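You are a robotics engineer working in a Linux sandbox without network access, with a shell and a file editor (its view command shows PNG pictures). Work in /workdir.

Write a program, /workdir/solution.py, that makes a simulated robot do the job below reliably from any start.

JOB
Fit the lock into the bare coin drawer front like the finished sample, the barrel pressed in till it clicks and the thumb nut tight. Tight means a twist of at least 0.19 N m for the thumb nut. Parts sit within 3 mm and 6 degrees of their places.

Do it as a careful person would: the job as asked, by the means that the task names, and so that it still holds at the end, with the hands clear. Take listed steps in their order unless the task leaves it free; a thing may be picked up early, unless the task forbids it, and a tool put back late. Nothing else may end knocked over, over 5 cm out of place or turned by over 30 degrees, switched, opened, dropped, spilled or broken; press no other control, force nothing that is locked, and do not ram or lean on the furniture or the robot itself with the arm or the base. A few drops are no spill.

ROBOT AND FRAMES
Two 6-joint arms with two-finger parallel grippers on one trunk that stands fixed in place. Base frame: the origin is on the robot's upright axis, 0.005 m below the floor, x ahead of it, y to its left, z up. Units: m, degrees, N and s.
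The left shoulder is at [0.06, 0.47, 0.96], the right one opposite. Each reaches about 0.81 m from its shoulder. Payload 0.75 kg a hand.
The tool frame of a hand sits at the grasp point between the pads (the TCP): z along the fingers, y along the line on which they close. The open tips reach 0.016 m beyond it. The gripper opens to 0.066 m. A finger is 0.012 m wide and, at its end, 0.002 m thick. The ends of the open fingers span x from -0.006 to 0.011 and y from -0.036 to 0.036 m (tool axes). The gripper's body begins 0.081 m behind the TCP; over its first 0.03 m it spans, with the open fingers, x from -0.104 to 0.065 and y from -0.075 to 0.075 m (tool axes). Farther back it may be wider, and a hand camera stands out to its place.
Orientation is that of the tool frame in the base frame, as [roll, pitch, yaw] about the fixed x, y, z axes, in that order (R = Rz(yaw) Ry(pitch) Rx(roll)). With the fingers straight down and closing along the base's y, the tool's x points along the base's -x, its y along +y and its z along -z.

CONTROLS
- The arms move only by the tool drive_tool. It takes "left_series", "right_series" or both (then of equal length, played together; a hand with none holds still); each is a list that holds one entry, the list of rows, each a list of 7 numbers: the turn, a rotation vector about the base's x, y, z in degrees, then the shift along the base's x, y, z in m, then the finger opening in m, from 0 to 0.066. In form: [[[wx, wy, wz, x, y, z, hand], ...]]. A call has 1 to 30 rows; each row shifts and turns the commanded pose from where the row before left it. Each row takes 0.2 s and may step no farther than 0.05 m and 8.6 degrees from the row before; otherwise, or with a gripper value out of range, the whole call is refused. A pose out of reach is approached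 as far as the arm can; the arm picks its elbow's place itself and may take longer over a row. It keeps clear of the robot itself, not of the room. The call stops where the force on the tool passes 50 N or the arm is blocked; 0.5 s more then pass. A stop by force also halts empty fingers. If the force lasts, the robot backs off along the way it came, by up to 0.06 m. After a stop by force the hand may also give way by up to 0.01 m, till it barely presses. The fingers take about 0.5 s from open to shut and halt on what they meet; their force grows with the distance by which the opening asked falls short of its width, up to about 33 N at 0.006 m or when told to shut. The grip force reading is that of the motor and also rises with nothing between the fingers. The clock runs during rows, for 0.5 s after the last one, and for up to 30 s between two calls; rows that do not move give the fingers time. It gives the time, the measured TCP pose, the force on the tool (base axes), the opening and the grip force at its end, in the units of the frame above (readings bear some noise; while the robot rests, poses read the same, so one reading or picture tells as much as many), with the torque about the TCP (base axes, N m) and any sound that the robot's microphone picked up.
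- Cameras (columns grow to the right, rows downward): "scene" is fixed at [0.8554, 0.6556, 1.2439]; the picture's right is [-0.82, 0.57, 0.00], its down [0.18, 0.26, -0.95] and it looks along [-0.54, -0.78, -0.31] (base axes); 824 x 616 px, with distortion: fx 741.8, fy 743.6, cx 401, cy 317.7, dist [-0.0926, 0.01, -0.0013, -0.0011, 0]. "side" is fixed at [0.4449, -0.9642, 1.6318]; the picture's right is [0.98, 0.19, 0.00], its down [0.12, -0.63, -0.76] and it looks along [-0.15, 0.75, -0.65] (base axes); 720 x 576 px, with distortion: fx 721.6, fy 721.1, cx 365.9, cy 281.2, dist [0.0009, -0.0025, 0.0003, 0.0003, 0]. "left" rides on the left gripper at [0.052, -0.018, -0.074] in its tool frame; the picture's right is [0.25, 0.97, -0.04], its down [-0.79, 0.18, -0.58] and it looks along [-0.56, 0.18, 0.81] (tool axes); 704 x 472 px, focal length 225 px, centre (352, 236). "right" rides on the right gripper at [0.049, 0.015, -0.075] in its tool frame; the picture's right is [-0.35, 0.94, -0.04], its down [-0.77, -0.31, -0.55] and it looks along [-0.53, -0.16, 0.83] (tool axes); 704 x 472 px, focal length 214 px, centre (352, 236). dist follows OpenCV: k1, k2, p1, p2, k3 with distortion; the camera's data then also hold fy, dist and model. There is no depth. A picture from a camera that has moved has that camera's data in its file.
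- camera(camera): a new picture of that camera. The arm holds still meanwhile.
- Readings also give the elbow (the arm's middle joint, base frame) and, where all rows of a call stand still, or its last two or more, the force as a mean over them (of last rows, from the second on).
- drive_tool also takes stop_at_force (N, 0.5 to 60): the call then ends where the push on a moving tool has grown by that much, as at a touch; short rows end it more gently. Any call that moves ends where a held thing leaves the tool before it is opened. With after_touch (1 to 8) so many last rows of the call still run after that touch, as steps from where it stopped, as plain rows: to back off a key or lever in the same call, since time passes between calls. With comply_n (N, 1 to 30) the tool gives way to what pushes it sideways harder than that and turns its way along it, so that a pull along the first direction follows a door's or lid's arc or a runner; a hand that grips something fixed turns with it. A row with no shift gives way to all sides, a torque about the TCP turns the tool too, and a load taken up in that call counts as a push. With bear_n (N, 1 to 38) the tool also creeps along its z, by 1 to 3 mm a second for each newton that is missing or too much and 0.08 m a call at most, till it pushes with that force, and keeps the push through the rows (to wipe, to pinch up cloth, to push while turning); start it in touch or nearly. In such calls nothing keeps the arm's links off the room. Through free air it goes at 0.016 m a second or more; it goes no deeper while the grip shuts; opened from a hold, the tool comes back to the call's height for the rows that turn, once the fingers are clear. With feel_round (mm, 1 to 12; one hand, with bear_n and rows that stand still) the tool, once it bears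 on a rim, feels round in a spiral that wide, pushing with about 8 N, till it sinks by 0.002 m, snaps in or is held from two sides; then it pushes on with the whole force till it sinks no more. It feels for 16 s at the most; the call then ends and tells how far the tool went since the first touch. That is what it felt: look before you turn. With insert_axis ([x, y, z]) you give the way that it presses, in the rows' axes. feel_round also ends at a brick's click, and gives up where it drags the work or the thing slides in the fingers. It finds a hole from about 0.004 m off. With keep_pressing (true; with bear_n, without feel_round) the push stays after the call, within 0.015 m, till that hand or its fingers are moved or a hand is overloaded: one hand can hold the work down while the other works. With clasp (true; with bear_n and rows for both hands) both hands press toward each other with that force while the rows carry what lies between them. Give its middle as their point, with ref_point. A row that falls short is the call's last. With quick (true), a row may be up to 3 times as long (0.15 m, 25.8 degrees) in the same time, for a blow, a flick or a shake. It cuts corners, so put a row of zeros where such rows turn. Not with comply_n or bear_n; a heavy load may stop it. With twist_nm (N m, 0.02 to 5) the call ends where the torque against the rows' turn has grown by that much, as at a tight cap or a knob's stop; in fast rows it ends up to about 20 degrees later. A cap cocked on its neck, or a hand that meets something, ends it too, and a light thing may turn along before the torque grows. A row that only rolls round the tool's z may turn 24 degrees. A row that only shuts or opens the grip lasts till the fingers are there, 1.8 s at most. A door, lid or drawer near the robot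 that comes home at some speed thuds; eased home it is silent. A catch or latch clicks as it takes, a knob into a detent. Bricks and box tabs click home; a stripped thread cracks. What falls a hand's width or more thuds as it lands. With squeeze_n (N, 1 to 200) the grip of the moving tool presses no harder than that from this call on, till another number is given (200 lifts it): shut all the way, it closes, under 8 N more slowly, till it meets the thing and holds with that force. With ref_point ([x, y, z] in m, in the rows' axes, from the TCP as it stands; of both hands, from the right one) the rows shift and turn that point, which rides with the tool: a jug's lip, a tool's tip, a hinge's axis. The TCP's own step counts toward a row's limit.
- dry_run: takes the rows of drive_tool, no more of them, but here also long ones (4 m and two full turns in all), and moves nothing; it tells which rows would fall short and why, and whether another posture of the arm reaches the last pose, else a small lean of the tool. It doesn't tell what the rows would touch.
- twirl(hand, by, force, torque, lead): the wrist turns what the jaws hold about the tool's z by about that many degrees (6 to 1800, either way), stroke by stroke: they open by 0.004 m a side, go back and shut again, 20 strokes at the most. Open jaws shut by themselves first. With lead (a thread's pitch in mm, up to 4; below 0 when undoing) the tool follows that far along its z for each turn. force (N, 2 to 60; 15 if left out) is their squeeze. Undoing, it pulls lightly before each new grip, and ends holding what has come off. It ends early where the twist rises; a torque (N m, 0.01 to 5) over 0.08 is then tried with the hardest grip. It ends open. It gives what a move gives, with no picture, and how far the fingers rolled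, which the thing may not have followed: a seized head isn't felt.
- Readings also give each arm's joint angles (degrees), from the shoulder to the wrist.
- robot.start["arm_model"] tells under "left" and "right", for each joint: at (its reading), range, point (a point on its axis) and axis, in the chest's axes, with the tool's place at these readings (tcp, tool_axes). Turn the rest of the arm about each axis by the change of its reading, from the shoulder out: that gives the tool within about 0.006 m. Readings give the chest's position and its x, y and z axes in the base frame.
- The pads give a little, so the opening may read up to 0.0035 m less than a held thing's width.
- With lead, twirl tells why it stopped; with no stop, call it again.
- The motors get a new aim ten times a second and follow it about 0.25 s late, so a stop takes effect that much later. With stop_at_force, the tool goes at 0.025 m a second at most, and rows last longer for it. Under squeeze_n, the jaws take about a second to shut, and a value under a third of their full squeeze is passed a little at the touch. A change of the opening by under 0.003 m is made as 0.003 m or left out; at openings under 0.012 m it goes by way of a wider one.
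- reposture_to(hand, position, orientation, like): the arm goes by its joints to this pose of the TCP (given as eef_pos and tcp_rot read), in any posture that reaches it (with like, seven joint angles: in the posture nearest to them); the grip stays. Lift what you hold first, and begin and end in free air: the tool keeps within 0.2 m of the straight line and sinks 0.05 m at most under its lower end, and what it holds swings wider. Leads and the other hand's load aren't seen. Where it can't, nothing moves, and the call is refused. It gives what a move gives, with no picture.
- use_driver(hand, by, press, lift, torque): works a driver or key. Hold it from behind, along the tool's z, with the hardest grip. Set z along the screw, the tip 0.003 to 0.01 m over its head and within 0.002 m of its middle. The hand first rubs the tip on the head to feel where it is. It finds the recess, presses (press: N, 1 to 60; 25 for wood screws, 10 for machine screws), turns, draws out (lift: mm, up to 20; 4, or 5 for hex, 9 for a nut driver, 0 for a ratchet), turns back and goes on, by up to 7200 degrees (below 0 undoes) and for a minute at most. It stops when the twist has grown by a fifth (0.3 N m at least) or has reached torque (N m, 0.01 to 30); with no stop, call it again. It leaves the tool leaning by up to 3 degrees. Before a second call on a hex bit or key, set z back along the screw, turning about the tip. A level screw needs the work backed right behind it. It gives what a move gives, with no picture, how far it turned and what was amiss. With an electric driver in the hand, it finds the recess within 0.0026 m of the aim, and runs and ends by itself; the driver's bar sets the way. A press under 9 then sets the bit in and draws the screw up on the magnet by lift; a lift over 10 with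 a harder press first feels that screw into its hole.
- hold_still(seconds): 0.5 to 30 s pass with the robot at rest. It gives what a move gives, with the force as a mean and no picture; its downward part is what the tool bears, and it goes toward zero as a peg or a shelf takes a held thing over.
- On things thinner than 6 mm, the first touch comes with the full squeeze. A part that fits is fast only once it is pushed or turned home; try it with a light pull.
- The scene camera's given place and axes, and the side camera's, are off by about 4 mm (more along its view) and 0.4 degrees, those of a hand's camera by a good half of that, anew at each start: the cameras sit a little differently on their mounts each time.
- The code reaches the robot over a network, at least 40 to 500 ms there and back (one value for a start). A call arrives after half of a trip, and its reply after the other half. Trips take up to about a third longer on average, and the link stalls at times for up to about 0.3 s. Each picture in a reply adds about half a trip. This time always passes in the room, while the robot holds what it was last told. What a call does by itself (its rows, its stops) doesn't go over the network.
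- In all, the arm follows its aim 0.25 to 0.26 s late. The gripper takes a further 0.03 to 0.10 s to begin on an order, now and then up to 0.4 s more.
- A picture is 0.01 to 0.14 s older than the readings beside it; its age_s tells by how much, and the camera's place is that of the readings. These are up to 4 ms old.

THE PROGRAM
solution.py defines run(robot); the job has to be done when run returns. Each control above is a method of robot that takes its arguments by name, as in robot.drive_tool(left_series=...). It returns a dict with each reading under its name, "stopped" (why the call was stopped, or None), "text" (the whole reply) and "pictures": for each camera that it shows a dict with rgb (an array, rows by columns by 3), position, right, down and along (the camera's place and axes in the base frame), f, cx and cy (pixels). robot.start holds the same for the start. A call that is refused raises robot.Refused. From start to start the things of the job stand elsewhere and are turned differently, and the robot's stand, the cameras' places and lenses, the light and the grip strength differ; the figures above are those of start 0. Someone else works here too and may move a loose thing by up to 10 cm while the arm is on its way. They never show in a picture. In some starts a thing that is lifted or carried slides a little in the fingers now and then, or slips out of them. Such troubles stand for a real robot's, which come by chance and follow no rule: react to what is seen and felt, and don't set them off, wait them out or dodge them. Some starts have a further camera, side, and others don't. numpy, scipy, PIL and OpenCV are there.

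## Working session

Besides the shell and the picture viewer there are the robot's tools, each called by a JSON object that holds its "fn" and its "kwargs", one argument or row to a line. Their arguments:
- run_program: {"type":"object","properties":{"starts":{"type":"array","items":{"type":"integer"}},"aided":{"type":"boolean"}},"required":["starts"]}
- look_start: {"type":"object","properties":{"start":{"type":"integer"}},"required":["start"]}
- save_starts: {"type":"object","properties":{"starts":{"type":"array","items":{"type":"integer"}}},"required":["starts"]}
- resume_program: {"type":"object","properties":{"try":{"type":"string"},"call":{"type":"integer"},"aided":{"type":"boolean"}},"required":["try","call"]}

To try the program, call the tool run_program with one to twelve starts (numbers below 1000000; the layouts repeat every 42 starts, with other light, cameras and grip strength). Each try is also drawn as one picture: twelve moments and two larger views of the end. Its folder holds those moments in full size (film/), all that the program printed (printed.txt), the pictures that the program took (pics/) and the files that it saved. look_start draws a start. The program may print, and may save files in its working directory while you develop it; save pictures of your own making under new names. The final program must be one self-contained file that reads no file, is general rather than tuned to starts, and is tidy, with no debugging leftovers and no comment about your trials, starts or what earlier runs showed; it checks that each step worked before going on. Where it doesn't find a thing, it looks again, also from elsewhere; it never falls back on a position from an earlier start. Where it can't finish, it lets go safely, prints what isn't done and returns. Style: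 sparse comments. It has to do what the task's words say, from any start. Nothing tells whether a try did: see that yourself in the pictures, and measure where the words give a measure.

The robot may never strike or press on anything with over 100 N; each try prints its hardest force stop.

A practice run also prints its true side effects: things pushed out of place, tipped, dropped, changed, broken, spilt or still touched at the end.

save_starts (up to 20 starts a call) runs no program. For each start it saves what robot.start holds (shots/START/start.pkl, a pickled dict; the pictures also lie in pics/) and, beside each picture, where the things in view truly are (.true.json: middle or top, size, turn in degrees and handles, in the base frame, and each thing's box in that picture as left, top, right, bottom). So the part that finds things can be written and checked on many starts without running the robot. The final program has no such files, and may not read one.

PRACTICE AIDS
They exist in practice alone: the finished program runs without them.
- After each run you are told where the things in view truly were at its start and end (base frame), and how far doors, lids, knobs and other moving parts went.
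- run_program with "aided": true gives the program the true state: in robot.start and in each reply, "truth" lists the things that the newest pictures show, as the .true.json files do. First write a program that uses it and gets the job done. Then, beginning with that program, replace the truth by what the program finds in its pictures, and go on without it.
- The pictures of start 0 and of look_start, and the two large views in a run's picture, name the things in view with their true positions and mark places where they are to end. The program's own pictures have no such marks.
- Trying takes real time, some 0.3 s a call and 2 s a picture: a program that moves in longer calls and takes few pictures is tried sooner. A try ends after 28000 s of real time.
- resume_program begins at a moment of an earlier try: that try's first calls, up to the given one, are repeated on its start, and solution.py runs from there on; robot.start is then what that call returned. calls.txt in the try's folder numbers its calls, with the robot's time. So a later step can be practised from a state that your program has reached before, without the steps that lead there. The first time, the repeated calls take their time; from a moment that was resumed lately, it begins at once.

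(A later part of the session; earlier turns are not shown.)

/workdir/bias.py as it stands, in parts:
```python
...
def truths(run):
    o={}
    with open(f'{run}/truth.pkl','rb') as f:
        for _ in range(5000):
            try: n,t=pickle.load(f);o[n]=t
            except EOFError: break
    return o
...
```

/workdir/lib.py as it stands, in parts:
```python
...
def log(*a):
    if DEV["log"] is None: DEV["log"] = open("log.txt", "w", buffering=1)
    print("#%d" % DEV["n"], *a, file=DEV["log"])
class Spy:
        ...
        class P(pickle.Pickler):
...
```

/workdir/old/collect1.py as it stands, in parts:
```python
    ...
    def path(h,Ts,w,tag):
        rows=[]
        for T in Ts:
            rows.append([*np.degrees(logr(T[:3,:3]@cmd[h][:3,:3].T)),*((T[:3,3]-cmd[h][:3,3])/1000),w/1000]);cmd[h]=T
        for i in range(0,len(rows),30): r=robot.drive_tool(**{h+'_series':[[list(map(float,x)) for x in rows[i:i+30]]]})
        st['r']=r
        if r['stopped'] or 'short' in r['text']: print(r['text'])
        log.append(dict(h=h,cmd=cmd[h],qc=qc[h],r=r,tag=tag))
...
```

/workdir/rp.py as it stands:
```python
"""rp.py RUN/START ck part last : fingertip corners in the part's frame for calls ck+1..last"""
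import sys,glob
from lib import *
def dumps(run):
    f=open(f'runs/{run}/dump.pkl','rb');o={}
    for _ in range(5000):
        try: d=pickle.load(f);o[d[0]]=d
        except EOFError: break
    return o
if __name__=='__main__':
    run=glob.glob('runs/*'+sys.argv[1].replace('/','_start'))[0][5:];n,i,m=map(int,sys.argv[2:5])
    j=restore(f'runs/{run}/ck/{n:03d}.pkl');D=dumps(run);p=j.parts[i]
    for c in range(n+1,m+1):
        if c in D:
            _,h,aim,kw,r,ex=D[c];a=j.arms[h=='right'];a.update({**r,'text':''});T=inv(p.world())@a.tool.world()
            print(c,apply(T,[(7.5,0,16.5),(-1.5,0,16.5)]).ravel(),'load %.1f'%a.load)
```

```bash
cd /workdir && sed -n 470,930p src/e_job.py
```

```text
            x, y, _ = arm.shoulder
            arm.move(hand_pose((x + 230, y * 0.8, self.table.local[2, 3] + 200), -np.sign(y) * 0.5), step=45)
            arm.parked = True

    def travel(self, arm, goal, opening=None):
        for other in self.arms:
            if other is not arm:
                self.park(other)
        return self.clear(arm) and arm.move(goal, opening)

    def draw_near(self):
        """Pull the bare front by its hole to where a hand can stand upright over it."""
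        self.pulls += 1
        arm = self.visit_front()
        start = self.front.world()[:3, 3]
        goal = self.nearer_place()
        if goal is None:
            return
        out = start - arm.shoulder
        hooks = np.array([hand_pose(start + HOLE_FLOOR * UP, np.arctan2(out[1], out[0]), tilt) @ flat(*PAD - TIP)
                          for tilt in (-40 * DEG, *TILTS[TILTS <= 0])])
        hook = inv(self.front.world()) @ hooks[np.minimum(arm.effort(hooks), 1000).argmin()]
        arm.move(flat(z=40) @ self.front.world() @ hook, 60)
        if not self.look(arm, self.front)[0]:
            return
        arm.grip(0)
        arm.guide(arm.tool, TIP, self.front.world() @ hook, -3, 2.5, 16)
        for _ in range(40):
            rest = (goal - arm.tip())[:2]
            if norm(rest) < 5 or norm((arm.aim - arm.reading)[:2, 3]) > 35:
                break
            step = flat(*rest * min(0.7, 8 / norm(rest)), np.clip(0.6 * (arm.load - 7), -3, 3))
            if arm.drive([step @ arm.aim]):
                break
        arm.relax()
        arm.rise(40)
        arm.grip(60)
        self.front.local = flat(*(arm.tip() - self.front.world()[:3, 3])[:2]) @ self.front.local
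        self.scene.loosen(self.front, SLID)
        self.visit_front()

    def stretch(self, points):
        return np.min([norm(points[..., :2] - arm.shoulder[:2], axis=-1) for arm in self.arms], axis=0) - EASY_REACH

    def nearer_place(self):
        """If the front is beyond easy reach, a better place to which it can slide freely."""
        start = self.front.world()[:3, 3]
        if self.stretch(start) < 0:
            return None
        goals = grid(start, 210, 7) + start[2] * UP
        goals = goals[self.on_table(goals) > 15]
        stretch = self.stretch(goals)
        cost = norm(goals - start, axis=1) + 3 * np.maximum(stretch + 20, 0) + 60 * (stretch > -8)
        foot = apply(self.scene.sized(self.front), self.front.footprint())
        for goal in goals[np.argsort(cost)]:
            crowding = self.crowding(foot + np.linspace(0, 1, 6)[:, None, None] * (goal - start), self.front, 8)
            if crowding.max() <= crowding[0] + 0.1:
                return goal if self.stretch(goal) < self.stretch(start) - 10 else None
        return None

    def reach_for(self, arm, part, grasp, overshoot=3):
        """From close above, put the open fingers round a part and shut them."""
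        by_pin = part in self.bars and abs(grasp[0, 1]) > 0.7
        breadth = (PIN_WIDTH if by_pin else part.size[1]) * self.scene.scale
        aside = flat(*4.5 * part.posture.handle[:3, 0]) if by_pin else np.eye(4)
        arm.guide(arm.tool, PAD, part.level() @ aside @ grasp, part.size[2] + 6, 1.5)
        if not all(self.look(arm, *self.with_base(part))):
            return False
        offset = arm.guide(arm.tool, PAD, part.level() @ aside @ grasp, 0, 1.1, 20, overshoot)
        allowed = min(4, 0.55 * part.size[2])
        if offset[2] > allowed and not by_pin:
            # A finger has come down on something beside the part.
            arm.relax()
            arm.grip(breadth + 3.5)
            offset = arm.guide(arm.tool, PAD, part.level() @ grasp, 0, 1.5, 8, overshoot)
        if part.tipped or part.propped:
            allowed = max(8, 0.6 * part.size[2])
        if not -overshoot - 0.5 < offset[2] < allowed or norm(offset[:2]) > 3 + 2 * by_pin:
            return False
        if by_pin:
            arm.relax()
            arm.guide(arm.tool, PAD, part.level() @ grasp, offset[2] + 2, 1.2, 6)
        arm.grip(0)
        self.held_width = arm.width
        return arm.width > 2 and -1 < breadth - arm.width < 4.5 + 3 * (part.tipped or part.propped)

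    def pick(self, arm, part, grasp):
        opening = part.size[1] * self.scene.scale + 12
        self.travel(arm, flat(z=70) @ part.level() @ grasp, 60)
        if not self.as_expected(arm, part):
            return False
        arm.move(flat(z=40) @ part.level() @ grasp, opening)
        if not self.reach_for(arm, part, grasp):
            arm.grip(opening)
            arm.rise(40)
            part.strayed = True
            part.misses += 1
            part.doubts += [part.world()[:3, 3]] * (part.misses > 1)
            return False
        # The pads centre the part and square it to their faces.
        T = inv(arm.tool.world()) @ part.world()
        R = rot(np.cross(T[:3, :3] @ grasp[:3, 1], (0, 1, 0)))
        middle = apply(T, apply(grasp, PAD))
        T = flat(*middle * (1, 0, 1)) @ pose(R) @ flat(*-middle) @ T
        self.scene.put(part, arm.tool, T, about_pads(T, GRIPPED * (2 if part is self.nut else 1)))
        part.seen_in_hand, part.misses, part.doubts = False, 0, []
        self.clear(arm)
        return self.still_held(arm, part)

    def still_held(self, arm, part):
        """Tell whether the grip is as it was. If not, put the part down or note where it fell."""
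        if arm.width > max(self.held_width - 3, 1.5):
            return True
        arm.grip(0)
        if arm.width > 1.5:
            spot = self.free_spot(arm, part)
            arm.rise(20)
            self.travel(arm, flat(z=85) @ spot @ inv(part.local))
            arm.guide(part, np.zeros(3), spot, 32, 3)
            for _ in range(16):
                if arm.load > arm.TOUCH or arm.width < 1.5 or arm.nudge(-4 * UP):
                    break
            self.let_go(arm, part, self.table, 0)
        self.scene.put(part, self.table, flat(*arm.tip()[:2]), SLID)
        self.disturbed = True
        for other in self.loose():
            other.strayed |= norm(other.world()[:2, 3] - arm.tip()[:2]) < 60
        self.clear(arm)
        return False

    def free_spot(self, arm, part):
        spots = self.spots(part)
        poses = spots @ inv(part.local)
        cost = norm(poses[:, :2, 3] - arm.tip()[:2], axis=1) / 50 + 4 * (self.in_tray(spots[:, :3, 3]) < 0)
        some = np.argsort(cost + arm.effort(poses))[:200]
        return spots[some[(cost[some] + self.awkwardness(arm, poses[some], part, 12)).argmin()]]

    def let_go(self, arm, part, parent, height):
        """Release a part that is expected to settle level at a height over its new parent."""
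        arm.relax()
        arm.grip(max(arm.width + 6, 13))
        T = inv(parent.world()) @ part.world()
        self.scene.put(part, parent, flat(*T[:2, 3], height, heading(T)), sigmas(0.3, 1.5, 1, 0.3))
        part.strayed, part.propped = part.tipped or part.propped, False
        arm.rise(30)

    def set_down(self, arm, part, spot=None):
        spot = self.free_spot(arm, part) if spot is None else spot
        self.travel(arm, flat(z=60) @ spot @ inv(part.local))
        if self.still_held(arm, part):
            self.look(arm, part)
            arm.guide(part, np.zeros(3), spot, -8, 2.0, 16)
            if self.still_held(arm, part):
                self.let_go(arm, part, self.table, TRAY_FLOOR * (self.in_tray(spot[:3, 3]) > 0))
                arm.rise(35, 60)
                if not part.strayed:
                    self.as_expected(arm, part)

    def lay_flat(self, part):
        """Move a part that may rest on something to a free spot."""
        grasps, costs = self.grasps(part)
        costs = costs + 2 * part.misses * self.scene.rng.random(len(costs))
        total = np.array([costs + self.awkwardness(arm, part.level() @ grasps, part, 12) for arm in self.arms])
        a, g = np.unravel_index(total.argmin(), total.shape)
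        if self.pick(self.arms[a], part, grasps[g]):
            self.set_down(self.arms[a], part)

    def insert(self, arm, part):
        """Bring a held part into its seat, let go and tell whether it sits right."""
        scene, origin = self.scene, np.zeros(3)
        seats = self.seats(part)
        choice = self.awkwardness(arm, seats @ inv(part.local), part, 2).argmin()
        if part.tipped:
            self.set_down(arm, part, seats[choice])
            return False

        def seat():
            return self.seats(part)[choice]

        def offset():
            scene.loosen(self.front, sigmas(0, 0.3, 0.5, 0))
            self.look(arm, self.front, part)
            return (part.world() - seat())[:3, 3]

        def lower(shift, height, tolerance, steps):
            arm.guide(part, origin, flat(*shift) @ seat(), height, tolerance, steps)
            return self.still_held(arm, part)
        self.travel(arm, flat(z=self.table.local[2, 3] + 68 - seat()[2, 3]) @ seat() @ inv(part.local))
        if not self.still_held(arm, part):
            return False
        if not self.look(arm, self.front, part)[0]:
            self.front.strayed = not self.find([self.latest] + [self.view(camera) for camera in self.cameras],
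                                               self.front, self.front.world()[:3, 3], 130)
            return False
        entry, deep = {self.barrel: (7.5, 6.5), self.cam: (9, 3.5), self.nut: (9, 3)}.get(part, (4.5, 3))
        drift = np.zeros(2)
        for attempt in range(5):
            # A bar comes down short of its stop and is pushed up to it afterwards.
            short = (2.5 + attempt / 2) * (part in self.bars) * seat()[:2, 0]
            shift = short - drift + scene.rng.normal(size=2) * 0.12 * attempt
            for _ in range(2):
                if not lower(shift, entry + 6, 0.8, 8):
                    return False
                if norm(offset()[:2] - shift) < 1.5:
                    break
            if not lower(shift, entry - 2, 0.5, 18) or (arm.load < arm.TOUCH and not lower(shift, -3, 1.0, 9)):
                return False
            rest = offset()
            if part is self.barrel:
                centred = rest[2] < deep or norm(rest[:2]) < 1.2 + 0.1 * attempt
                if self.latched() or (centred and (self.press_home(arm) or offset()[2] < 4.5)):
                    break
            elif rest[2] < deep:
                break
            drift = np.clip(drift + 0.25 * (rest[:2] - short), -0.6, 0.6)
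            arm.relax()
            arm.rise(entry + 12 - (part.world() - seat())[2, 3])
        else:
            part.propped = self.disturbed = True
            return False
        for _ in range(2 if part in self.bars else 0):
            if rest @ seat()[:3, 0] > -0.5:
                arm.relax()
                if not lower(-1.5 * seat()[:2, 0], rest[2], 1.0, 6):
                    return False
                rest = offset()
        grasp = inv(part.local)
        self.let_go(arm, part, self.front, (inv(self.front.world()) @ seat())[2, 3])
        arm.rise(15, 60)
        seated = self.sits_right(arm, part)
        if part is self.barrel:
            return self.latched() or (not part.strayed and self.press_shoulders(arm, grasp))
        return seated

    def latched(self):
        """Whether the barrel has been heard to snap into its catch and not to pop out again."""
        return [word for word in ("pop", *self.sounds) if word in ("snap", "click", "pop")][-1] != "pop"

    def press_home(self, arm):
        start = arm.tip()
        for _ in range(20):
            if self.latched() or arm.load > 40 or norm((arm.tip() - start)[:2]) > 8 or arm.press(3):
                break
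        arm.relax()
        return self.latched()

    def press_shoulders(self, arm, grasp):
        """Press on the barrel from above where it stands in its hole."""
        for _ in range(2):
            goal = self.barrel.level() @ flat(z=SHOULDER - apply(grasp, TIP)[2]) @ grasp
            arm.guide(arm.tool, PAD, goal, 14, 1.2)
            arm.grip(15 * self.scene.scale)
            arm.guide(arm.tool, PAD, goal, -5, 0.8, 20)
            self.press_home(arm)
            arm.grip(30)
            arm.rise(35)
            if self.latched() or not all(self.look(arm, self.front, self.barrel)):
                break
        return self.latched()

    def misfit(self, part):
        return min(inv(self.seats(part)) @ part.world(), key=lambda T: norm(T - np.eye(4)))

    def in_place(self, part, tolerance):
        """Whether a part that was just seen has the pose that it is to end in."""
        error = self.misfit(part)
        if part in self.bars and self.scene.pin_shows(self.latest, part, self.scene.match(self.latest, part)) < 0.15:
            part.strayed = True
        return (not part.strayed and norm(error[:2, 3]) < tolerance and error[2, 3] < 2.5
                and error[2, 2] > np.cos(6 * DEG))

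    def sits_right(self, arm, part, tolerance=2.2):
        """Check a part on the front, if need be with a second look."""
        self.scene.loosen(self.front, sigmas(0, 1.5, 3, 0))
        for height in (None, 65):
            arm = self.visit_front(height) if height else arm
            part.strayed = not all(self.look(arm, self.front, part))
            if self.in_place(part, tolerance):
                return True
        return False

    def check_fitted(self):
        """See whether the topmost fitted parts are still in place."""
        self.disturbed = False
        top = self.fitted[-1:] if self.cam in self.fitted else [bar for bar in self.bars if bar in self.fitted]
        arm = self.visit_front(80)
        for part in top if self.turns < 2 else ():
            right = self.sits_right(arm, part, 1.8 if part in self.bars else 5)
            if part.strayed or not (right or self.turns):
                self.fitted.remove(part)
                self.turns = 0.0

    def loose(self):
        return [part for part in self.parts if part not in self.fitted]

    def carried(self):
        return next(((arm, part) for arm, part in product(self.arms, self.parts) if part.parent is arm.tool),
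                    (None, None))

    def advance(self, part):
        """Take the next step toward fitting a part."""
        if not self.pulls and not self.fitted:
            self.bare = np.r_[self.bare, apply(self.scene.sized(self.front), self.front.footprint())[:, :2]]
        far = not self.fitted and self.pulls < 4 and self.nearer_place() is not None
        arm, held = self.carried()
        if held and (held is not part or far or self.disturbed or self.front.strayed):
            return self.set_down(arm, held)
        if self.front.strayed:
            return self.visit_front()
        if part.failures > 20:
            raise GiveUp(f"the {part.name} would not go into its place")
        if part.strayed or not part.parent:
            return self.search(part)
        if part.propped:
            part.failures += 1
            return self.lay_flat(part)
        if self.disturbed:
            return self.check_fitted()
        if far:
            return self.draw_near()
        arm, grasp, spot = self.plan(part, arm)
        if not held and not self.pick(arm, part, grasp):
            part.failures += 1
        elif spot is not None:
            self.set_down(arm, part, spot)
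        elif self.insert(arm, part):
            self.fitted.append(part)
            self.disturbed |= self.loose()[:1] == [self.cam]
        else:
            part.failures += 1

    # ------------------------------------------------------------ tightening

    def nut_grasp(self, yaw, tilt):
        centre = apply(self.nut.world(), 10 * UP)
        centre[2] = self.front.world()[2, 3] + self.nut_height() * self.scene.scale + 5 + tip_depth(tilt)
        return hand_pose(centre, yaw, tilt) @ flat(PAD[0])

    def plan_stroke(self):
        """The arm, tilt, first yaw and sweep of the longest clockwise stroke within reach."""
        options = []
        for arm in self.arms:
            out = (self.nut.world()[:3, 3] - arm.shoulder)[:2]
            middle = np.arctan2(out[1], out[0])
            for tilt in TILTS[TILTS <= 0]:
                halves = np.arange(0, 156, 5) * DEG
                reach = norm(arm.wrist_vector(np.array([self.nut_grasp(middle + a, tilt) for a in halves])), axis=1)
                half = halves[reach < arm.REACH].max(initial=0)
                options.append((half * (1 + 0.9 * tilt) - reach[0] / 1e4, arm, tilt, middle + half, 2 * half))
        return max(options, key=lambda option: option[0])[1:]

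    def take_nut(self, arm, yaw, tilt):
        nut, scene = self.nut, self.scene
        opening = nut.size[1] * scene.scale + 12
        if norm(arm.tip() - nut.world()[:3, 3]) > 50:
            self.travel(arm, flat(z=45) @ self.nut_grasp(yaw, tilt), 60)
            if not self.look(arm, self.front)[0]:
                return False
        arm.move(flat(z=22) @ self.nut_grasp(yaw, tilt), opening)
        overshoot = np.clip(self.nut_height() - THREAD_END + 2, 2.5, 5)
        if self.reach_for(arm, nut, inv(nut.level()) @ self.nut_grasp(yaw, tilt), overshoot):
            return True
        arm.grip(opening)
        arm.rise(30)
        return False

    def stroke(self):
        """Turn the nut as far as the wrist goes, or till it is tight."""
        arm, tilt, yaw, sweep = self.plan_stroke()
        if not self.take_nut(arm, yaw, tilt):
            return self.check_fitted()
        if not self.latched() and not self.press_home(arm):
            raise GiveUp("the barrel has come out of its catch")
        wrench = Wrench(arm, apply(self.nut.world(), 10 * UP), self.front.world()[:3, 3])
        wrench.centre()
        firm, strained = False, 0
        while wrench.angle < sweep and not wrench.stopped and not self.tight:
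            near = self.turns + wrench.angle / (2 * np.pi) > 4.5
            firm = arm.torque > (0.1 if firm else 0.14)
            step, force = (4, 24) if firm else (16, 11) if near else (32, 8)
            wrench.turn(min(step * DEG, sweep - wrench.angle + 1e-6), force)
            strained = strained + 1 if arm.torque > 0.7 * TIGHT else 0
            self.tight = strained > 7 or (strained > 1 and arm.torque > TIGHT)
        self.turns += wrench.angle / (2 * np.pi)
        if self.tight:
            # Take the strain off and bring the barrel back to the middle of its play.
            wrench.turn(-4 * DEG, 12)
            wrench.turn(-2.5 * DEG, 10)
            wrench.centre()
        self.scene.put(self.nut, self.front, flat(z=self.nut_height() * self.scene.scale), sigmas(1.5, 0, 1.5, 0.4))
        self.scene.loosen(self.front, sigmas(0, 3, 2, 0))
        arm.relax()
        arm.grip(arm.width + 13)
        arm.rise(18)

    def upright(self):
        """Look at the tight lock from two sides and tell whether the barrel stands straight."""
        arm, tilt, yaw, sweep = self.plan_stroke()
        self.scene.loosen(self.nut, sigmas(0, 0, 0, 2))
        for share in (0.8, 0.2):
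            self.travel(arm, flat(z=28) @ self.nut_grasp(yaw - share * sweep, tilt), 60)
            if not self.look(arm, self.front, self.nut)[0]:
                self.visit_front()
                return False
        if self.turns < 4 and self.misfit(self.nut)[2, 3] > 2.5:
            raise GiveUp("the nut is jammed above the cam")
        return norm(apply(self.nut.local, 10 * UP)[:2]) < 1.5

    def check_whole(self):
        arm = self.visit_front(90)
        for part in (*self.bars, self.cam):
            if not self.sits_right(arm, part, 3):
                self.fitted.remove(part)
                raise GiveUp(f"the {part.name} does not look right")

    def work(self):
        self.survey()
        checks = 0
        for _ in range(200):
            if self.barrel in self.fitted and self.cam not in self.fitted and not self.latched():
                self.fitted.remove(self.barrel)
            if self.loose():
                self.advance(self.loose()[0])
            elif not self.tight:
                self.stroke()
            elif self.upright():
                return self.check_whole()
            elif checks == 3:
                raise GiveUp("the barrel may lean in its seat")
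            else:
                checks, self.tight = checks + 1, False
        raise GiveUp("too many steps were needed")

    def withdraw(self):
        arm, held = self.carried()
        if held:
            spot = self.free_spot(arm, held)
            self.travel(arm, flat(z=60) @ spot @ inv(held.local))
            arm.guide(held, np.zeros(3), spot, -8, 2.0, 16)
            self.let_go(arm, held, self.table, 0)
        for arm in self.arms:
            if not arm.parked:
                arm.grip(max(arm.width + 6, 13))
                self.park(arm)


def run(robot):
    job = Job(robot)
    try:
        job.work()
        print("The lock is fitted and its nut is tight.")
    except (GiveUp, robot.Refused) as reason:
        left = [f"fit the {part.name}" for part in job.parts if part not in job.fitted]
        print(f"Stopped: {reason}. Still to do:", ", ".join(left + ["tighten the nut and check the lock"]))
    job.withdraw()
```

```bash
cd /workdir && cp -r src old/src_028 && cat t17.py bias.py tq.py sm.sh f.sh at.sh inj.py; ls runs; nproc; free -g; df -h /workdir | tail -1
```

```text
"""t17.py RUN/START call part : all-posture find on a stored picture of an older run"""
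import sys,glob
from lib import *
from ov import state,draw
from mont import mont
def upgrade(j):
    new=dict(barrel=make_barrel,bar=make_bar,nut=make_nut)
    for p in (j.front,j.sample,*j.parts):
        if not hasattr(p,'postures'):
            p.postures=new[p.name]().postures if p.name in new else (Posture(p.shape,p.size,p.symmetry),);p.strayed=False;p.failures=0;p.assume(p.postures[0])
    for p in (j.front,j.sample,*j.parts): p.doubts=getattr(p,"doubts",[]);p.propped=getattr(p,"propped",False);p.misses=0;p.doubts=[];j.surveyed=True
    if j.rails is not None and j.rails.shape==(2,): j.rails=j.cam.level()
    return j
def refind(run,n,i):
    j,v,c=state(run,n);upgrade(j);p=j.parts[i];p.strayed=True;DEV['scores']=[];t=time.process_time();w=p.world()
    ok=j.find([v],p,p.world()[:3,3],130);T=inv(w)@p.world()
    print(n,p.name,ok,[q is p.posture for q in p.postures].index(True),'tilt%.0f'%(np.arccos(min(p.world()[2,2],1))/DEG),T[:3,3],'%.2f'%max(DEV['scores']+[0]),'%.1fs'%(time.process_time()-t));return j,v,c
if __name__=='__main__':
    run=glob.glob('runs/*'+sys.argv[1].replace('/','_start'))[0][5:]
    ims=[draw(*refind(run,*map(int,a.split(':')))) for a in sys.argv[2:]];cv2.imwrite('tmp/a.png',mont(ims,min(3,len(ims)),400))
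"""bias.py RUN : estimated minus true offset (held part - front) in tool axes, near the seat"""
import sys,glob
from lib import *
NAMES=dict(front="bare coin drawer front", barrel="lock barrel", bar="locking bar", cam="lock cam", nut="thumb nut")
H=dict(front=16.5,barrel=40,bar=21.4,cam=5.6,nut=14)
def truths(run):
    o={}
    with open(f'{run}/truth.pkl','rb') as f:
        for _ in range(5000):
            try: n,t=pickle.load(f);o[n]=t
            except EOFError: break
    return o
def centre(j,p): return apply(j.scene.sized(p),UP*H[p.name]/2)
def true(ts,j,p):
    c=[t for t in ts if t['name']==NAMES[p.name]]
    return min(c,key=lambda t:norm(np.array(t['centre'])*1000-centre(j,p))) if c else None
if __name__=='__main__':
  rows={}
  for run in sorted(sum([glob.glob(f'runs/{a}_*') for a in sys.argv[1:]],[])):
    for n,ts in truths(run).items():
        if not os.path.exists(f'{run}/ck/{n:03d}.pkl'): continue
        j=restore(f'{run}/ck/{n:03d}.pkl');arm,p=j.carried()
        if not p or not j.front.parent or p.tipped: continue
        r=rel(j,p)
        if norm(r[:2])>50 or r[2]>52: continue
        a,b=true(ts,j,p),true(ts,j,j.front)
        if not a or not b: continue
        e=centre(j,p)-centre(j,j.front)-(np.array(a['centre'])-b['centre'])*1000
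        if norm(e)>10: continue
        R=flat(yaw=heading(arm.tool.world()))[:3,:3]
        dy=((heading(p.world())-heading(j.front.world()))/DEG-a['yaw']+b['yaw']+45)%90-45
        rows.setdefault((p.name,arm.name[0]),{}).setdefault(run.split('start')[1],[]).append([*(e@R),dy*(p is not j.nut),a['tilt']])
  for k in sorted(rows):
    print(k,'mean',np.mean([np.mean(v,0) for v in rows[k].values()],0))
    for s,v in rows[k].items(): print('   ',s,len(v),np.mean(v,0),np.std(v,0)[:3])
"""tq.py RUN... : wrist torque free-running by load, and last steps (cNm/N@angle,z)"""
import sys,glob,re
from lib import *
from rp import dumps
for a in sys.argv[1:]:
  for run in sorted(glob.glob('runs/*'+a.replace('/','_start')+('' if '/' in a else '_*'))):
    D=dumps(run[5:]);ns=[int(l.split()[0][1:]) for l in open(run+'/log.txt') if re.search('(stroke|tighten)/turn',l)]
    if not ns: continue
    R=[]
    for n in ns:
        _,h,aim,kw,r,ex=D[n];Rm=Rotation.from_euler('xyz',r[h+'_tcp_rot'],degrees=True).as_matrix();p=np.array(r[h+'_eef_pos']);o=p[:2]-(0.06,0.47 if h=='left' else -0.47)
        R.append((n,-Rm[:,2]@r[h+'_moment']*100,np.r_[-0.2*o/norm(o),1]@r[h+'_contact_force'],r[h+'_joint angles'][6],p[2]*1000))
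    R=np.array(R);f=R[R[:,1]<12][:-2];i=max(np.flatnonzero(R[:,1]>14)[0]-1 if (R[:,1]>14).any() else 0,len(R)-int(os.environ.get('K',11)))
    print(run[5:],'free %.1f+-%.1f hi-load %.1f |'%(f[:,1].mean(),f[:,1].std(),f[f[:,2]>11,1].mean()),*['%.0f/%.0f@%.0f'%(t,l,q-R[i,3]) for n,t,l,q,z in R[i:]],'dz%.1f'%(R[-3,4]-R[i,4]))
#!/bin/bash
# sm.sh RUN/START [from to] : summary lines
awk -v a=${2:-0} -v b=${3:-99999} '{n=substr($1,2)+0; if(n>=a&&n<=b)print}' runs/*${1/\//_start}/log.txt | grep -E "<<|!!" | grep -vE "<< (plan|fit|withdraw|inspect.*True|lay_flat|survey|check_)|<< stroke.*False|<< find|4.0 degrees|heard: snap|heard: a thud|heard: thud" | sed -E 's/  */ /g; s/\[ /[/g; s/ cpu.*//; s/ t[0-9]* \[.*!!/ !!/; s/ hand out of reach, approached as far as the arm can//; s/<< //; s/ right / R /; s/ left / L /; s/(pick . [a-z]+ True).*[0-9]( TIP.*| PROP.*)?/\1/; s/ True//; s/\[[^]]*\] -?[0-9]+ rel //; s/set_down (. [a-z]+).*/down \1/; s/(pick . [a-z]+ False).*/\1/; s/stopped in row.*held thing.*/SLIP/' | cut -c1-${W:-110} | head -${N:-90} | tr '\n' ' '; echo
#!/bin/bash
# f.sh RUN/START from to : very compact call log
W=220 ./lg.sh $1 $2 $3 "see|>>|plan" | sed -E 's/ t[0-9]+ / /; s/ M [-0-9.]+//; s/ g[0-9]+//; s/press_home\///; s/guide\/nudge/n/; s/ F \[[-0-9.]+ [-0-9.]+ ([-0-9.]+)\]/ F\1/; s/ lag / /; s/ cpu.*//' | cut -c1-130 | tr '\n' ' '; echo; echo
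#!/bin/bash
# at.sh RUN/START from to part : looks during insertion attempts
./lg.sh $1 $2 $3 | grep -E "see (left|right) $4|rel $4|<< (pick|insert)|/relax" | sed -E 's/ k[01]\.[0-9]*//; s/ t[0-9]+ .*//; s/see (left|right) [a-z]+ //; s/^#[0-9]+ rel [a-z]+ //; s/^#[0-9]+ insert.relax/MISS/; s/^#[0-9]+ let_go.relax/LETGO/; s/(<< [a-z]+) [a-z]+ [a-z]+ ([A-Za-z]+).*/\1 \2/' | awk '/ d \[-?0.0 -?0.0 -?0.0\]/{print $1,$2;next}{print}' | cut -c1-80 | tr '\n' ' '; echo
# DEV: let parts fall on the way to the front, to practise recovery; stops before tightening
_travel = Job.travel
def _tr(self, arm, goal, opening=None):
    held = self.carried()[1]
    if "rng" not in DEV: DEV["rng"] = np.random.default_rng(int(time.time() * 1000) % 100000); DEV["dropped"] = []
    r = DEV["rng"]
    if held and traceback.extract_stack()[-2].name == "insert" and held.name not in DEV["dropped"]:
        DEV["dropped"].append(held.name); T = arm.tool.world(); s = r.uniform(0, 0.9); a = r.uniform(0, 2 * np.pi)
        lean = r.uniform(10, 35) * DEG
        G = pose(rot(lean * np.array([np.cos(a), np.sin(a), 0])) @ T[:3, :3], T[:3, 3] + s * (goal - T)[:3, 3] - 12 * UP)
        arm.move(G); log("!! INJECT", held.name, "%.2f %.0f" % (s, lean / DEG)); arm.grip(arm.width + 8); arm.grip(0)
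        return False
    return _travel(self, arm, goal, opening)
Job.travel = _tr
def _st(self): self.check_whole(); raise GiveUp("dev: assembled")
Job.stroke = _st
004_start19
006_start5
007_start11
008_start11
008_start19
008_start5
009_start19
009_start5
010_start14
011_start14
011_start56
012_start56
013_start56
014_start56
015_start11
016_start14
016_start5
017_start14
017_start15
018_start15
019_start14
019_start15
019_start5
020_start14
020_start5
020_start7
021_start14
022_start0
022_start14
022_start15
022_start5
023_start11
023_start14
023_start19
023_start5
024_start5
025_start11
025_start5
026_start13
026_start2
026_start20
026_start27
026_start33
026_start8
027_start8
028_start10
028_start16
028_start17
028_start18
028_start23
028_start3
028_start4
028_start8
028_start9
2
               total        used        free      shared  buff/cache   available
Mem:               3           0           3           0           0           3
Swap:              0           0           0
/dev/vda        252G  7.2G   74G   9% /
```

```bash
cd /workdir && K=22 python tq.py 026 028 2>&1 | cut -c1-420; K=140 python tq.py 028/9 | cut -c1-1500
```

```text
026_start13 free 3.5+-4.0 hi-load 2.9 | 13/10@0 15/11@-15 8/14@-19 18/13@-35 20/19@-39 23/20@-42 28/22@-46 29/22@-49 30/20@-53 38/27@-57 40/21@-60 43/26@-64 -12/18@-64 -22/15@-62 32/12@193 48/18@189 -17/16@189 -23/13@192 dz2.9
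026_start2 free 2.5+-3.7 hi-load 3.4 | 9/10@0 20/11@-15 32/18@-19 29/22@-23 25/25@-27 24/24@-31 41/23@-34 39/24@-38 44/23@-42 -18/20@-42 -24/13@-40 dz-1.0
026_start20 free 2.3+-3.1 hi-load 3.5 | 9/11@0 28/10@-15 36/14@-19 39/18@-22 40/23@-26 45/23@-30 -6/15@-30 -19/12@-28 dz-1.7
026_start27 free 2.6+-2.9 hi-load 4.2 | -2/7@0 16/9@-16 18/13@-20 18/20@-23 25/22@-27 30/22@-31 33/23@-35 36/24@-39 42/26@-42 44/25@-46 -5/22@-46 -16/16@-44 dz-0.3
026_start33 free 3.6+-3.0 hi-load 3.4 | 5/10@0 23/11@-16 29/19@-19 36/21@-23 38/22@-27 41/23@-30 49/26@-34 8/21@-33 -5/15@-31 dz-1.1
028_start10 free 3.9+-3.2 hi-load 3.9 | 12/12@0 27/11@-15 28/16@-19 33/20@-23 41/21@-26 43/24@-30 -1/18@-30 -14/14@-28 dz-0.3
028_start16 free 3.7+-2.9 hi-load 5.4 | 8/11@0 15/10@-16 9/14@-20 7/13@-35 10/10@-51 9/10@-67 24/12@-83 26/16@-86 32/22@-90 33/24@-94 37/24@-98 40/24@-100 27/9@188 25/14@184 34/19@181 42/23@177 -20/19@178 -21/13@180 dz0.4
028_start18 free 3.9+-3.1 hi-load 4.7 | 8/10@0 24/11@-16 24/13@-19 24/16@-21 22/10@271 31/16@268 39/21@264 38/23@260 39/23@256 47/25@253 -10/21@253 -22/16@255 dz1.0
028_start23 free 2.6+-2.5 hi-load 4.3 | 5/6@0 18/12@-15 24/15@-19 25/19@-23 28/21@-26 34/21@-30 34/21@-34 34/24@-38 37/23@-42 42/26@-46 -9/20@-45 -20/15@-44 dz-1.5
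028_start3 free 2.3+-4.0 hi-load 4.0 | 47/7@0 36/13@-4 31/14@-9 1/15@-15 27/13@-30 2/16@-36 21/18@-52 28/23@-56 27/26@-59 18/24@-64 -6/28@-70 17/25@-84 -14/31@-90 13/21@-105 25/10@-120 39/20@-123 28/25@-126 34/25@-130 36/25@-134 52/26@-136 18/21@-136 5/7@-134 dz-6.4
028_start4 free 2.6+-3.3 hi-load 4.2 | 9/11@0 22/11@-15 31/14@-18 38/16@-22 43/22@-26 -12/18@-26 -19/15@-24 dz-0.2
028_start8 free 4.6+-2.6 hi-load 5.3 | 11/12@0 22/13@-15 27/18@-18 27/18@-22 35/21@-26 38/25@-30 42/24@-33 46/23@-37 -2/15@-36 -9/12@-34 dz-2.5
028_start9 free 3.5+-2.1 hi-load 3.8 | -1/23@0 22/20@-14 27/21@-19 26/22@-22 29/23@-26 31/22@-30 30/24@-34 35/25@-38 29/26@-42 28/24@-45 39/25@-49 28/23@-53 39/24@-57 31/23@-61 32/24@-65 31/23@-69 38/24@-73 36/24@-76 42/26@-80 33/23@-84 -9/16@-84 -10/12@-82 dz0.8
028_start9 free 3.5+-2.1 hi-load 3.8 | 13/11@0 16/13@-15 18/18@-19 24/21@-23 26/23@-26 25/22@-31 32/23@-34 22/25@-38 22/25@-42 26/25@-46 26/24@-50 31/24@-54 26/22@-58 29/25@-62 24/24@-66 25/25@-70 27/22@-74 26/25@-78 28/26@-82 25/23@-86 27/24@-90 27/23@-93 36/25@-97 31/24@-101 30/23@-105 26/22@-109 24/25@-113 32/24@-117 27/23@-121 30/24@-125 31/23@-129 27/23@-133 24/27@-137 31/24@-141 27/22@-145 26/23@-149 15/25@-154 24/25@-158 17/25@-161 25/24@-165 23/23@-169 29/22@-173 32/24@-176 28/24@-181 28/22@-185 28/24@-189 29/23@-193 22/24@-197 28/23@-201 32/24@-205 25/23@-209 30/24@-211 17/11@76 17/15@73 24/21@69 22/21@65 27/22@61 21/23@57 21/22@53 26/23@49 21/25@45 30/24@42 27/24@38 24/22@33 33/25@30 25/23@26 31/24@22 27/24@18 21/25@13 27/24@10 32/24@6 26/23@2 30/25@-3 25/23@-7 26/23@-11 29/24@-14 27/25@-18 25/23@-23 26/25@-27 22/24@-30 24/23@-34 25/26@-38 17/24@-43 13/23@-47 -1/23@-51 22/20@-66 27/21@-70 26/22@-74 29/23@-78 31/22@-81 30/24@-85 35/25@-89 29/26@-93 28/24@-97 39/25@-101 28/23@-105 39/24@-108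 31/23@-112 32/24@-116 31/23@-120 38/24@-124 36/24@-128 42/26@-132 33/23@-136 -9/16@-135 -10/12@-133 dz-6.2
```

```bash
cd /workdir && cat > bp.py <<'E'
"""bp.py RUN.. : barrel true height over front before each press, est rel, force trace"""
import sys,glob,re
from lib import *
from bias import truths
from rp import dumps
for run in sorted(sum([glob.glob(f'runs/{a}_*') for a in sys.argv[1:]],[])):
    T=truths(run) if os.path.exists(run+'/truth.pkl') else {};D=dumps(run[5:]);last=None;cur=[]
    for l in list(open(run+'/log.txt'))+['#0 x']:
        n=int(l.split()[0][1:])
        if ' rel barrel' in l: last=(n,re.sub(' +',' ',l.split('barrel')[1].strip()))
        if 'press_home/press' in l: cur.append((n,'snap' in l or 'click' in l))
        elif cur:
            t={x['name']:x for x in T.get(last[0],[])};s=''
            if 'lock barrel' in t and 'bare coin drawer front' in t: s='T%s t%.0f'%((np.array(t['lock barrel']['centre'])-t['bare coin drawer front']['centre'])*1000,t['lock barrel']['tilt'])
            h=D[cur[0][0]][1];P=np.array([D[n][4][h+'_eef_pos'] for n,_ in cur])*1000;F=[D[n][4][h+'_contact_force'][2] for n,_ in cur]
            print(run[5:].replace('_start','/'),last[0],last[1],re.sub(' +',' ',s),'Fmax%.0f'%max(F),'dz%.1f'%(P[-1,2]-P[0,2]),'OK' if cur[-1][1] else '--');cur=[]
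E
python bp.py 022 023 026 028 2>&1 | tail -50
```

```text
022/0 113 [ 0.1 -0.9 9.4 -0.4 0.4 0.1]  Fmax14 dz-4.9 OK
022/14 42 [ -0.1 -0.6 9.6 0.2 0.1 179.9]  Fmax27 dz-5.5 OK
022/15 73 [ 0.9 -0.2 9.4 0.1 -0.3 0.1]  Fmax15 dz-3.3 OK
022/5 89 [ 0.0 -0.6 6.6 -0.4 0.0 -0.1]  Fmax9 dz0.0 OK
023/11 169 [-0.0 0.8 9.2 -0.5 -0.6 90.1]  Fmax21 dz-5.6 OK
023/19 159 [ 0.3 -0.6 10.0 0.2 0.3 90.0]  Fmax15 dz-4.8 OK
023/5 249 [ 0.1 -0.0 9.7 -0.0 -0.1 0.2]  Fmax10 dz-1.8 OK
026/13 115 [ 0.2 -0.9 7.7 -0.4 0.5 0.1]  Fmax16 dz-3.3 OK
026/2 87 [ 0.5 -1.0 9.0 -0.6 0.3 0.3]  Fmax27 dz-5.9 OK
026/20 113 [ 0.1 -1.3 8.0 -0.5 0.4 0.3]  Fmax9 dz-1.6 OK
026/27 74 [-0.1 0.8 9.9 -0.0 -0.6 89.9]  Fmax26 dz-6.1 OK
026/33 98 [ -0.1 0.9 8.4 -0.0 -0.1 180.0]  Fmax18 dz-5.6 OK
026/8 109 [ 0.2 -1.2 6.5 -0.3 0.2 -0.1]  Fmax43 dz-2.6 --
026/8 159 [ 0.2 -1.2 5.8 -0.3 0.2 0.4]  Fmax45 dz-1.4 --
026/8 204 [ 0.2 -1.2 5.5 -0.2 0.1 1.2]  Fmax42 dz-1.1 --
026/8 254 [ 0.2 -1.2 4.7 -0.6 0.4 2.1]  Fmax41 dz-0.3 --
026/8 306 [ 0.2 -1.0 5.7 0.1 0.4 2.1]  Fmax42 dz-0.8 --
026/8 589 [ 1.0 -0.5 11.6 0.4 0.1 -179.6]  Fmax42 dz-0.4 --
026/8 620 [ -0.8 -0.5 10.9 0.2 -0.2 -179.9]  Fmax45 dz-0.9 --
026/8 663 [ 0.2 0.4 10.3 0.4 -0.6 -179.4]  Fmax43 dz-2.8 --
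026/8 714 [ 0.2 0.3 7.9 0.7 -0.7 -179.6]  Fmax40 dz-1.2 --
026/8 973 [ 0.0 -0.8 15.4 -0.4 0.2 0.2]  Fmax43 dz-9.1 --
026/8 1038 [-0.1 -0.2 15.2 -1.4 0.2 0.2]  Fmax43 dz-2.9 --
026/8 1063 [ 0.3 -0.6 15.8 -1.1 0.3 0.2]  Fmax38 dz-3.2 --
026/8 1090 [-0.0 0.0 15.5 -0.4 0.0 0.0]  Fmax45 dz-0.5 --
026/8 1168 [-0.2 -0.4 15.9 0.1 -0.0 90.0]  Fmax42 dz-9.5 --
026/8 1212 [-0.5 -0.5 13.2 0.8 0.6 89.9]  Fmax43 dz-0.5 --
026/8 1239 [ 0.4 -0.1 10.5 0.5 -0.7 90.0]  Fmax41 dz0.3 --
026/8 1280 [ 0.3 -0.1 10.7 0.2 0.6 90.5]  Fmax44 dz-0.3 --
026/8 1319 [ 0.4 -0.1 10.6 0.4 0.7 90.0]  Fmax42 dz-0.7 --
026/8 1544 [ 0.2 -0.4 8.5 0.8 -0.8 179.8]  Fmax14 dz-3.5 OK
028/16 68 [ 0.2 -0.7 9.5 -0.5 0.1 0.1] T[ 0.0 0.0 20.0] t1 Fmax13 dz-3.7 OK
028/18 75 [ -0.2 1.0 8.5 -0.1 0.1 -179.9] T[-1.0 0.0 20.0] t1 Fmax14 dz-4.8 OK
028/23 147 [ 0.0 0.9 9.6 -0.6 0.4 180.0] T[ 0.0 0.0 20.0] t0 Fmax16 dz-4.6 OK
028/3 52 [ 0.5 0.1 11.1 0.1 -0.6 89.6] T[-2.0 -1.0 23.0] t0 Fmax37 dz-9.9 --
028/3 254 [-0.1 0.7 8.4 1.0 -0.1 0.0]  Fmax14 dz-2.9 OK
028/4 91 [ -0.2 0.8 8.0 -0.4 -0.0 -180.0] T[ 0.0 -1.0 21.0] t1 Fmax16 dz-3.9 OK
028/8 120 [ 0.3 -1.1 6.8 0.1 0.2 0.1] T[ 0.0 0.0 20.0] t0 Fmax44 dz-1.1 --
028/8 139 [-0.6 -0.1 6.1 0.8 3.3 1.8] T[ 0.0 0.0 19.0] t2 Fmax11 dz0.0 OK
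```

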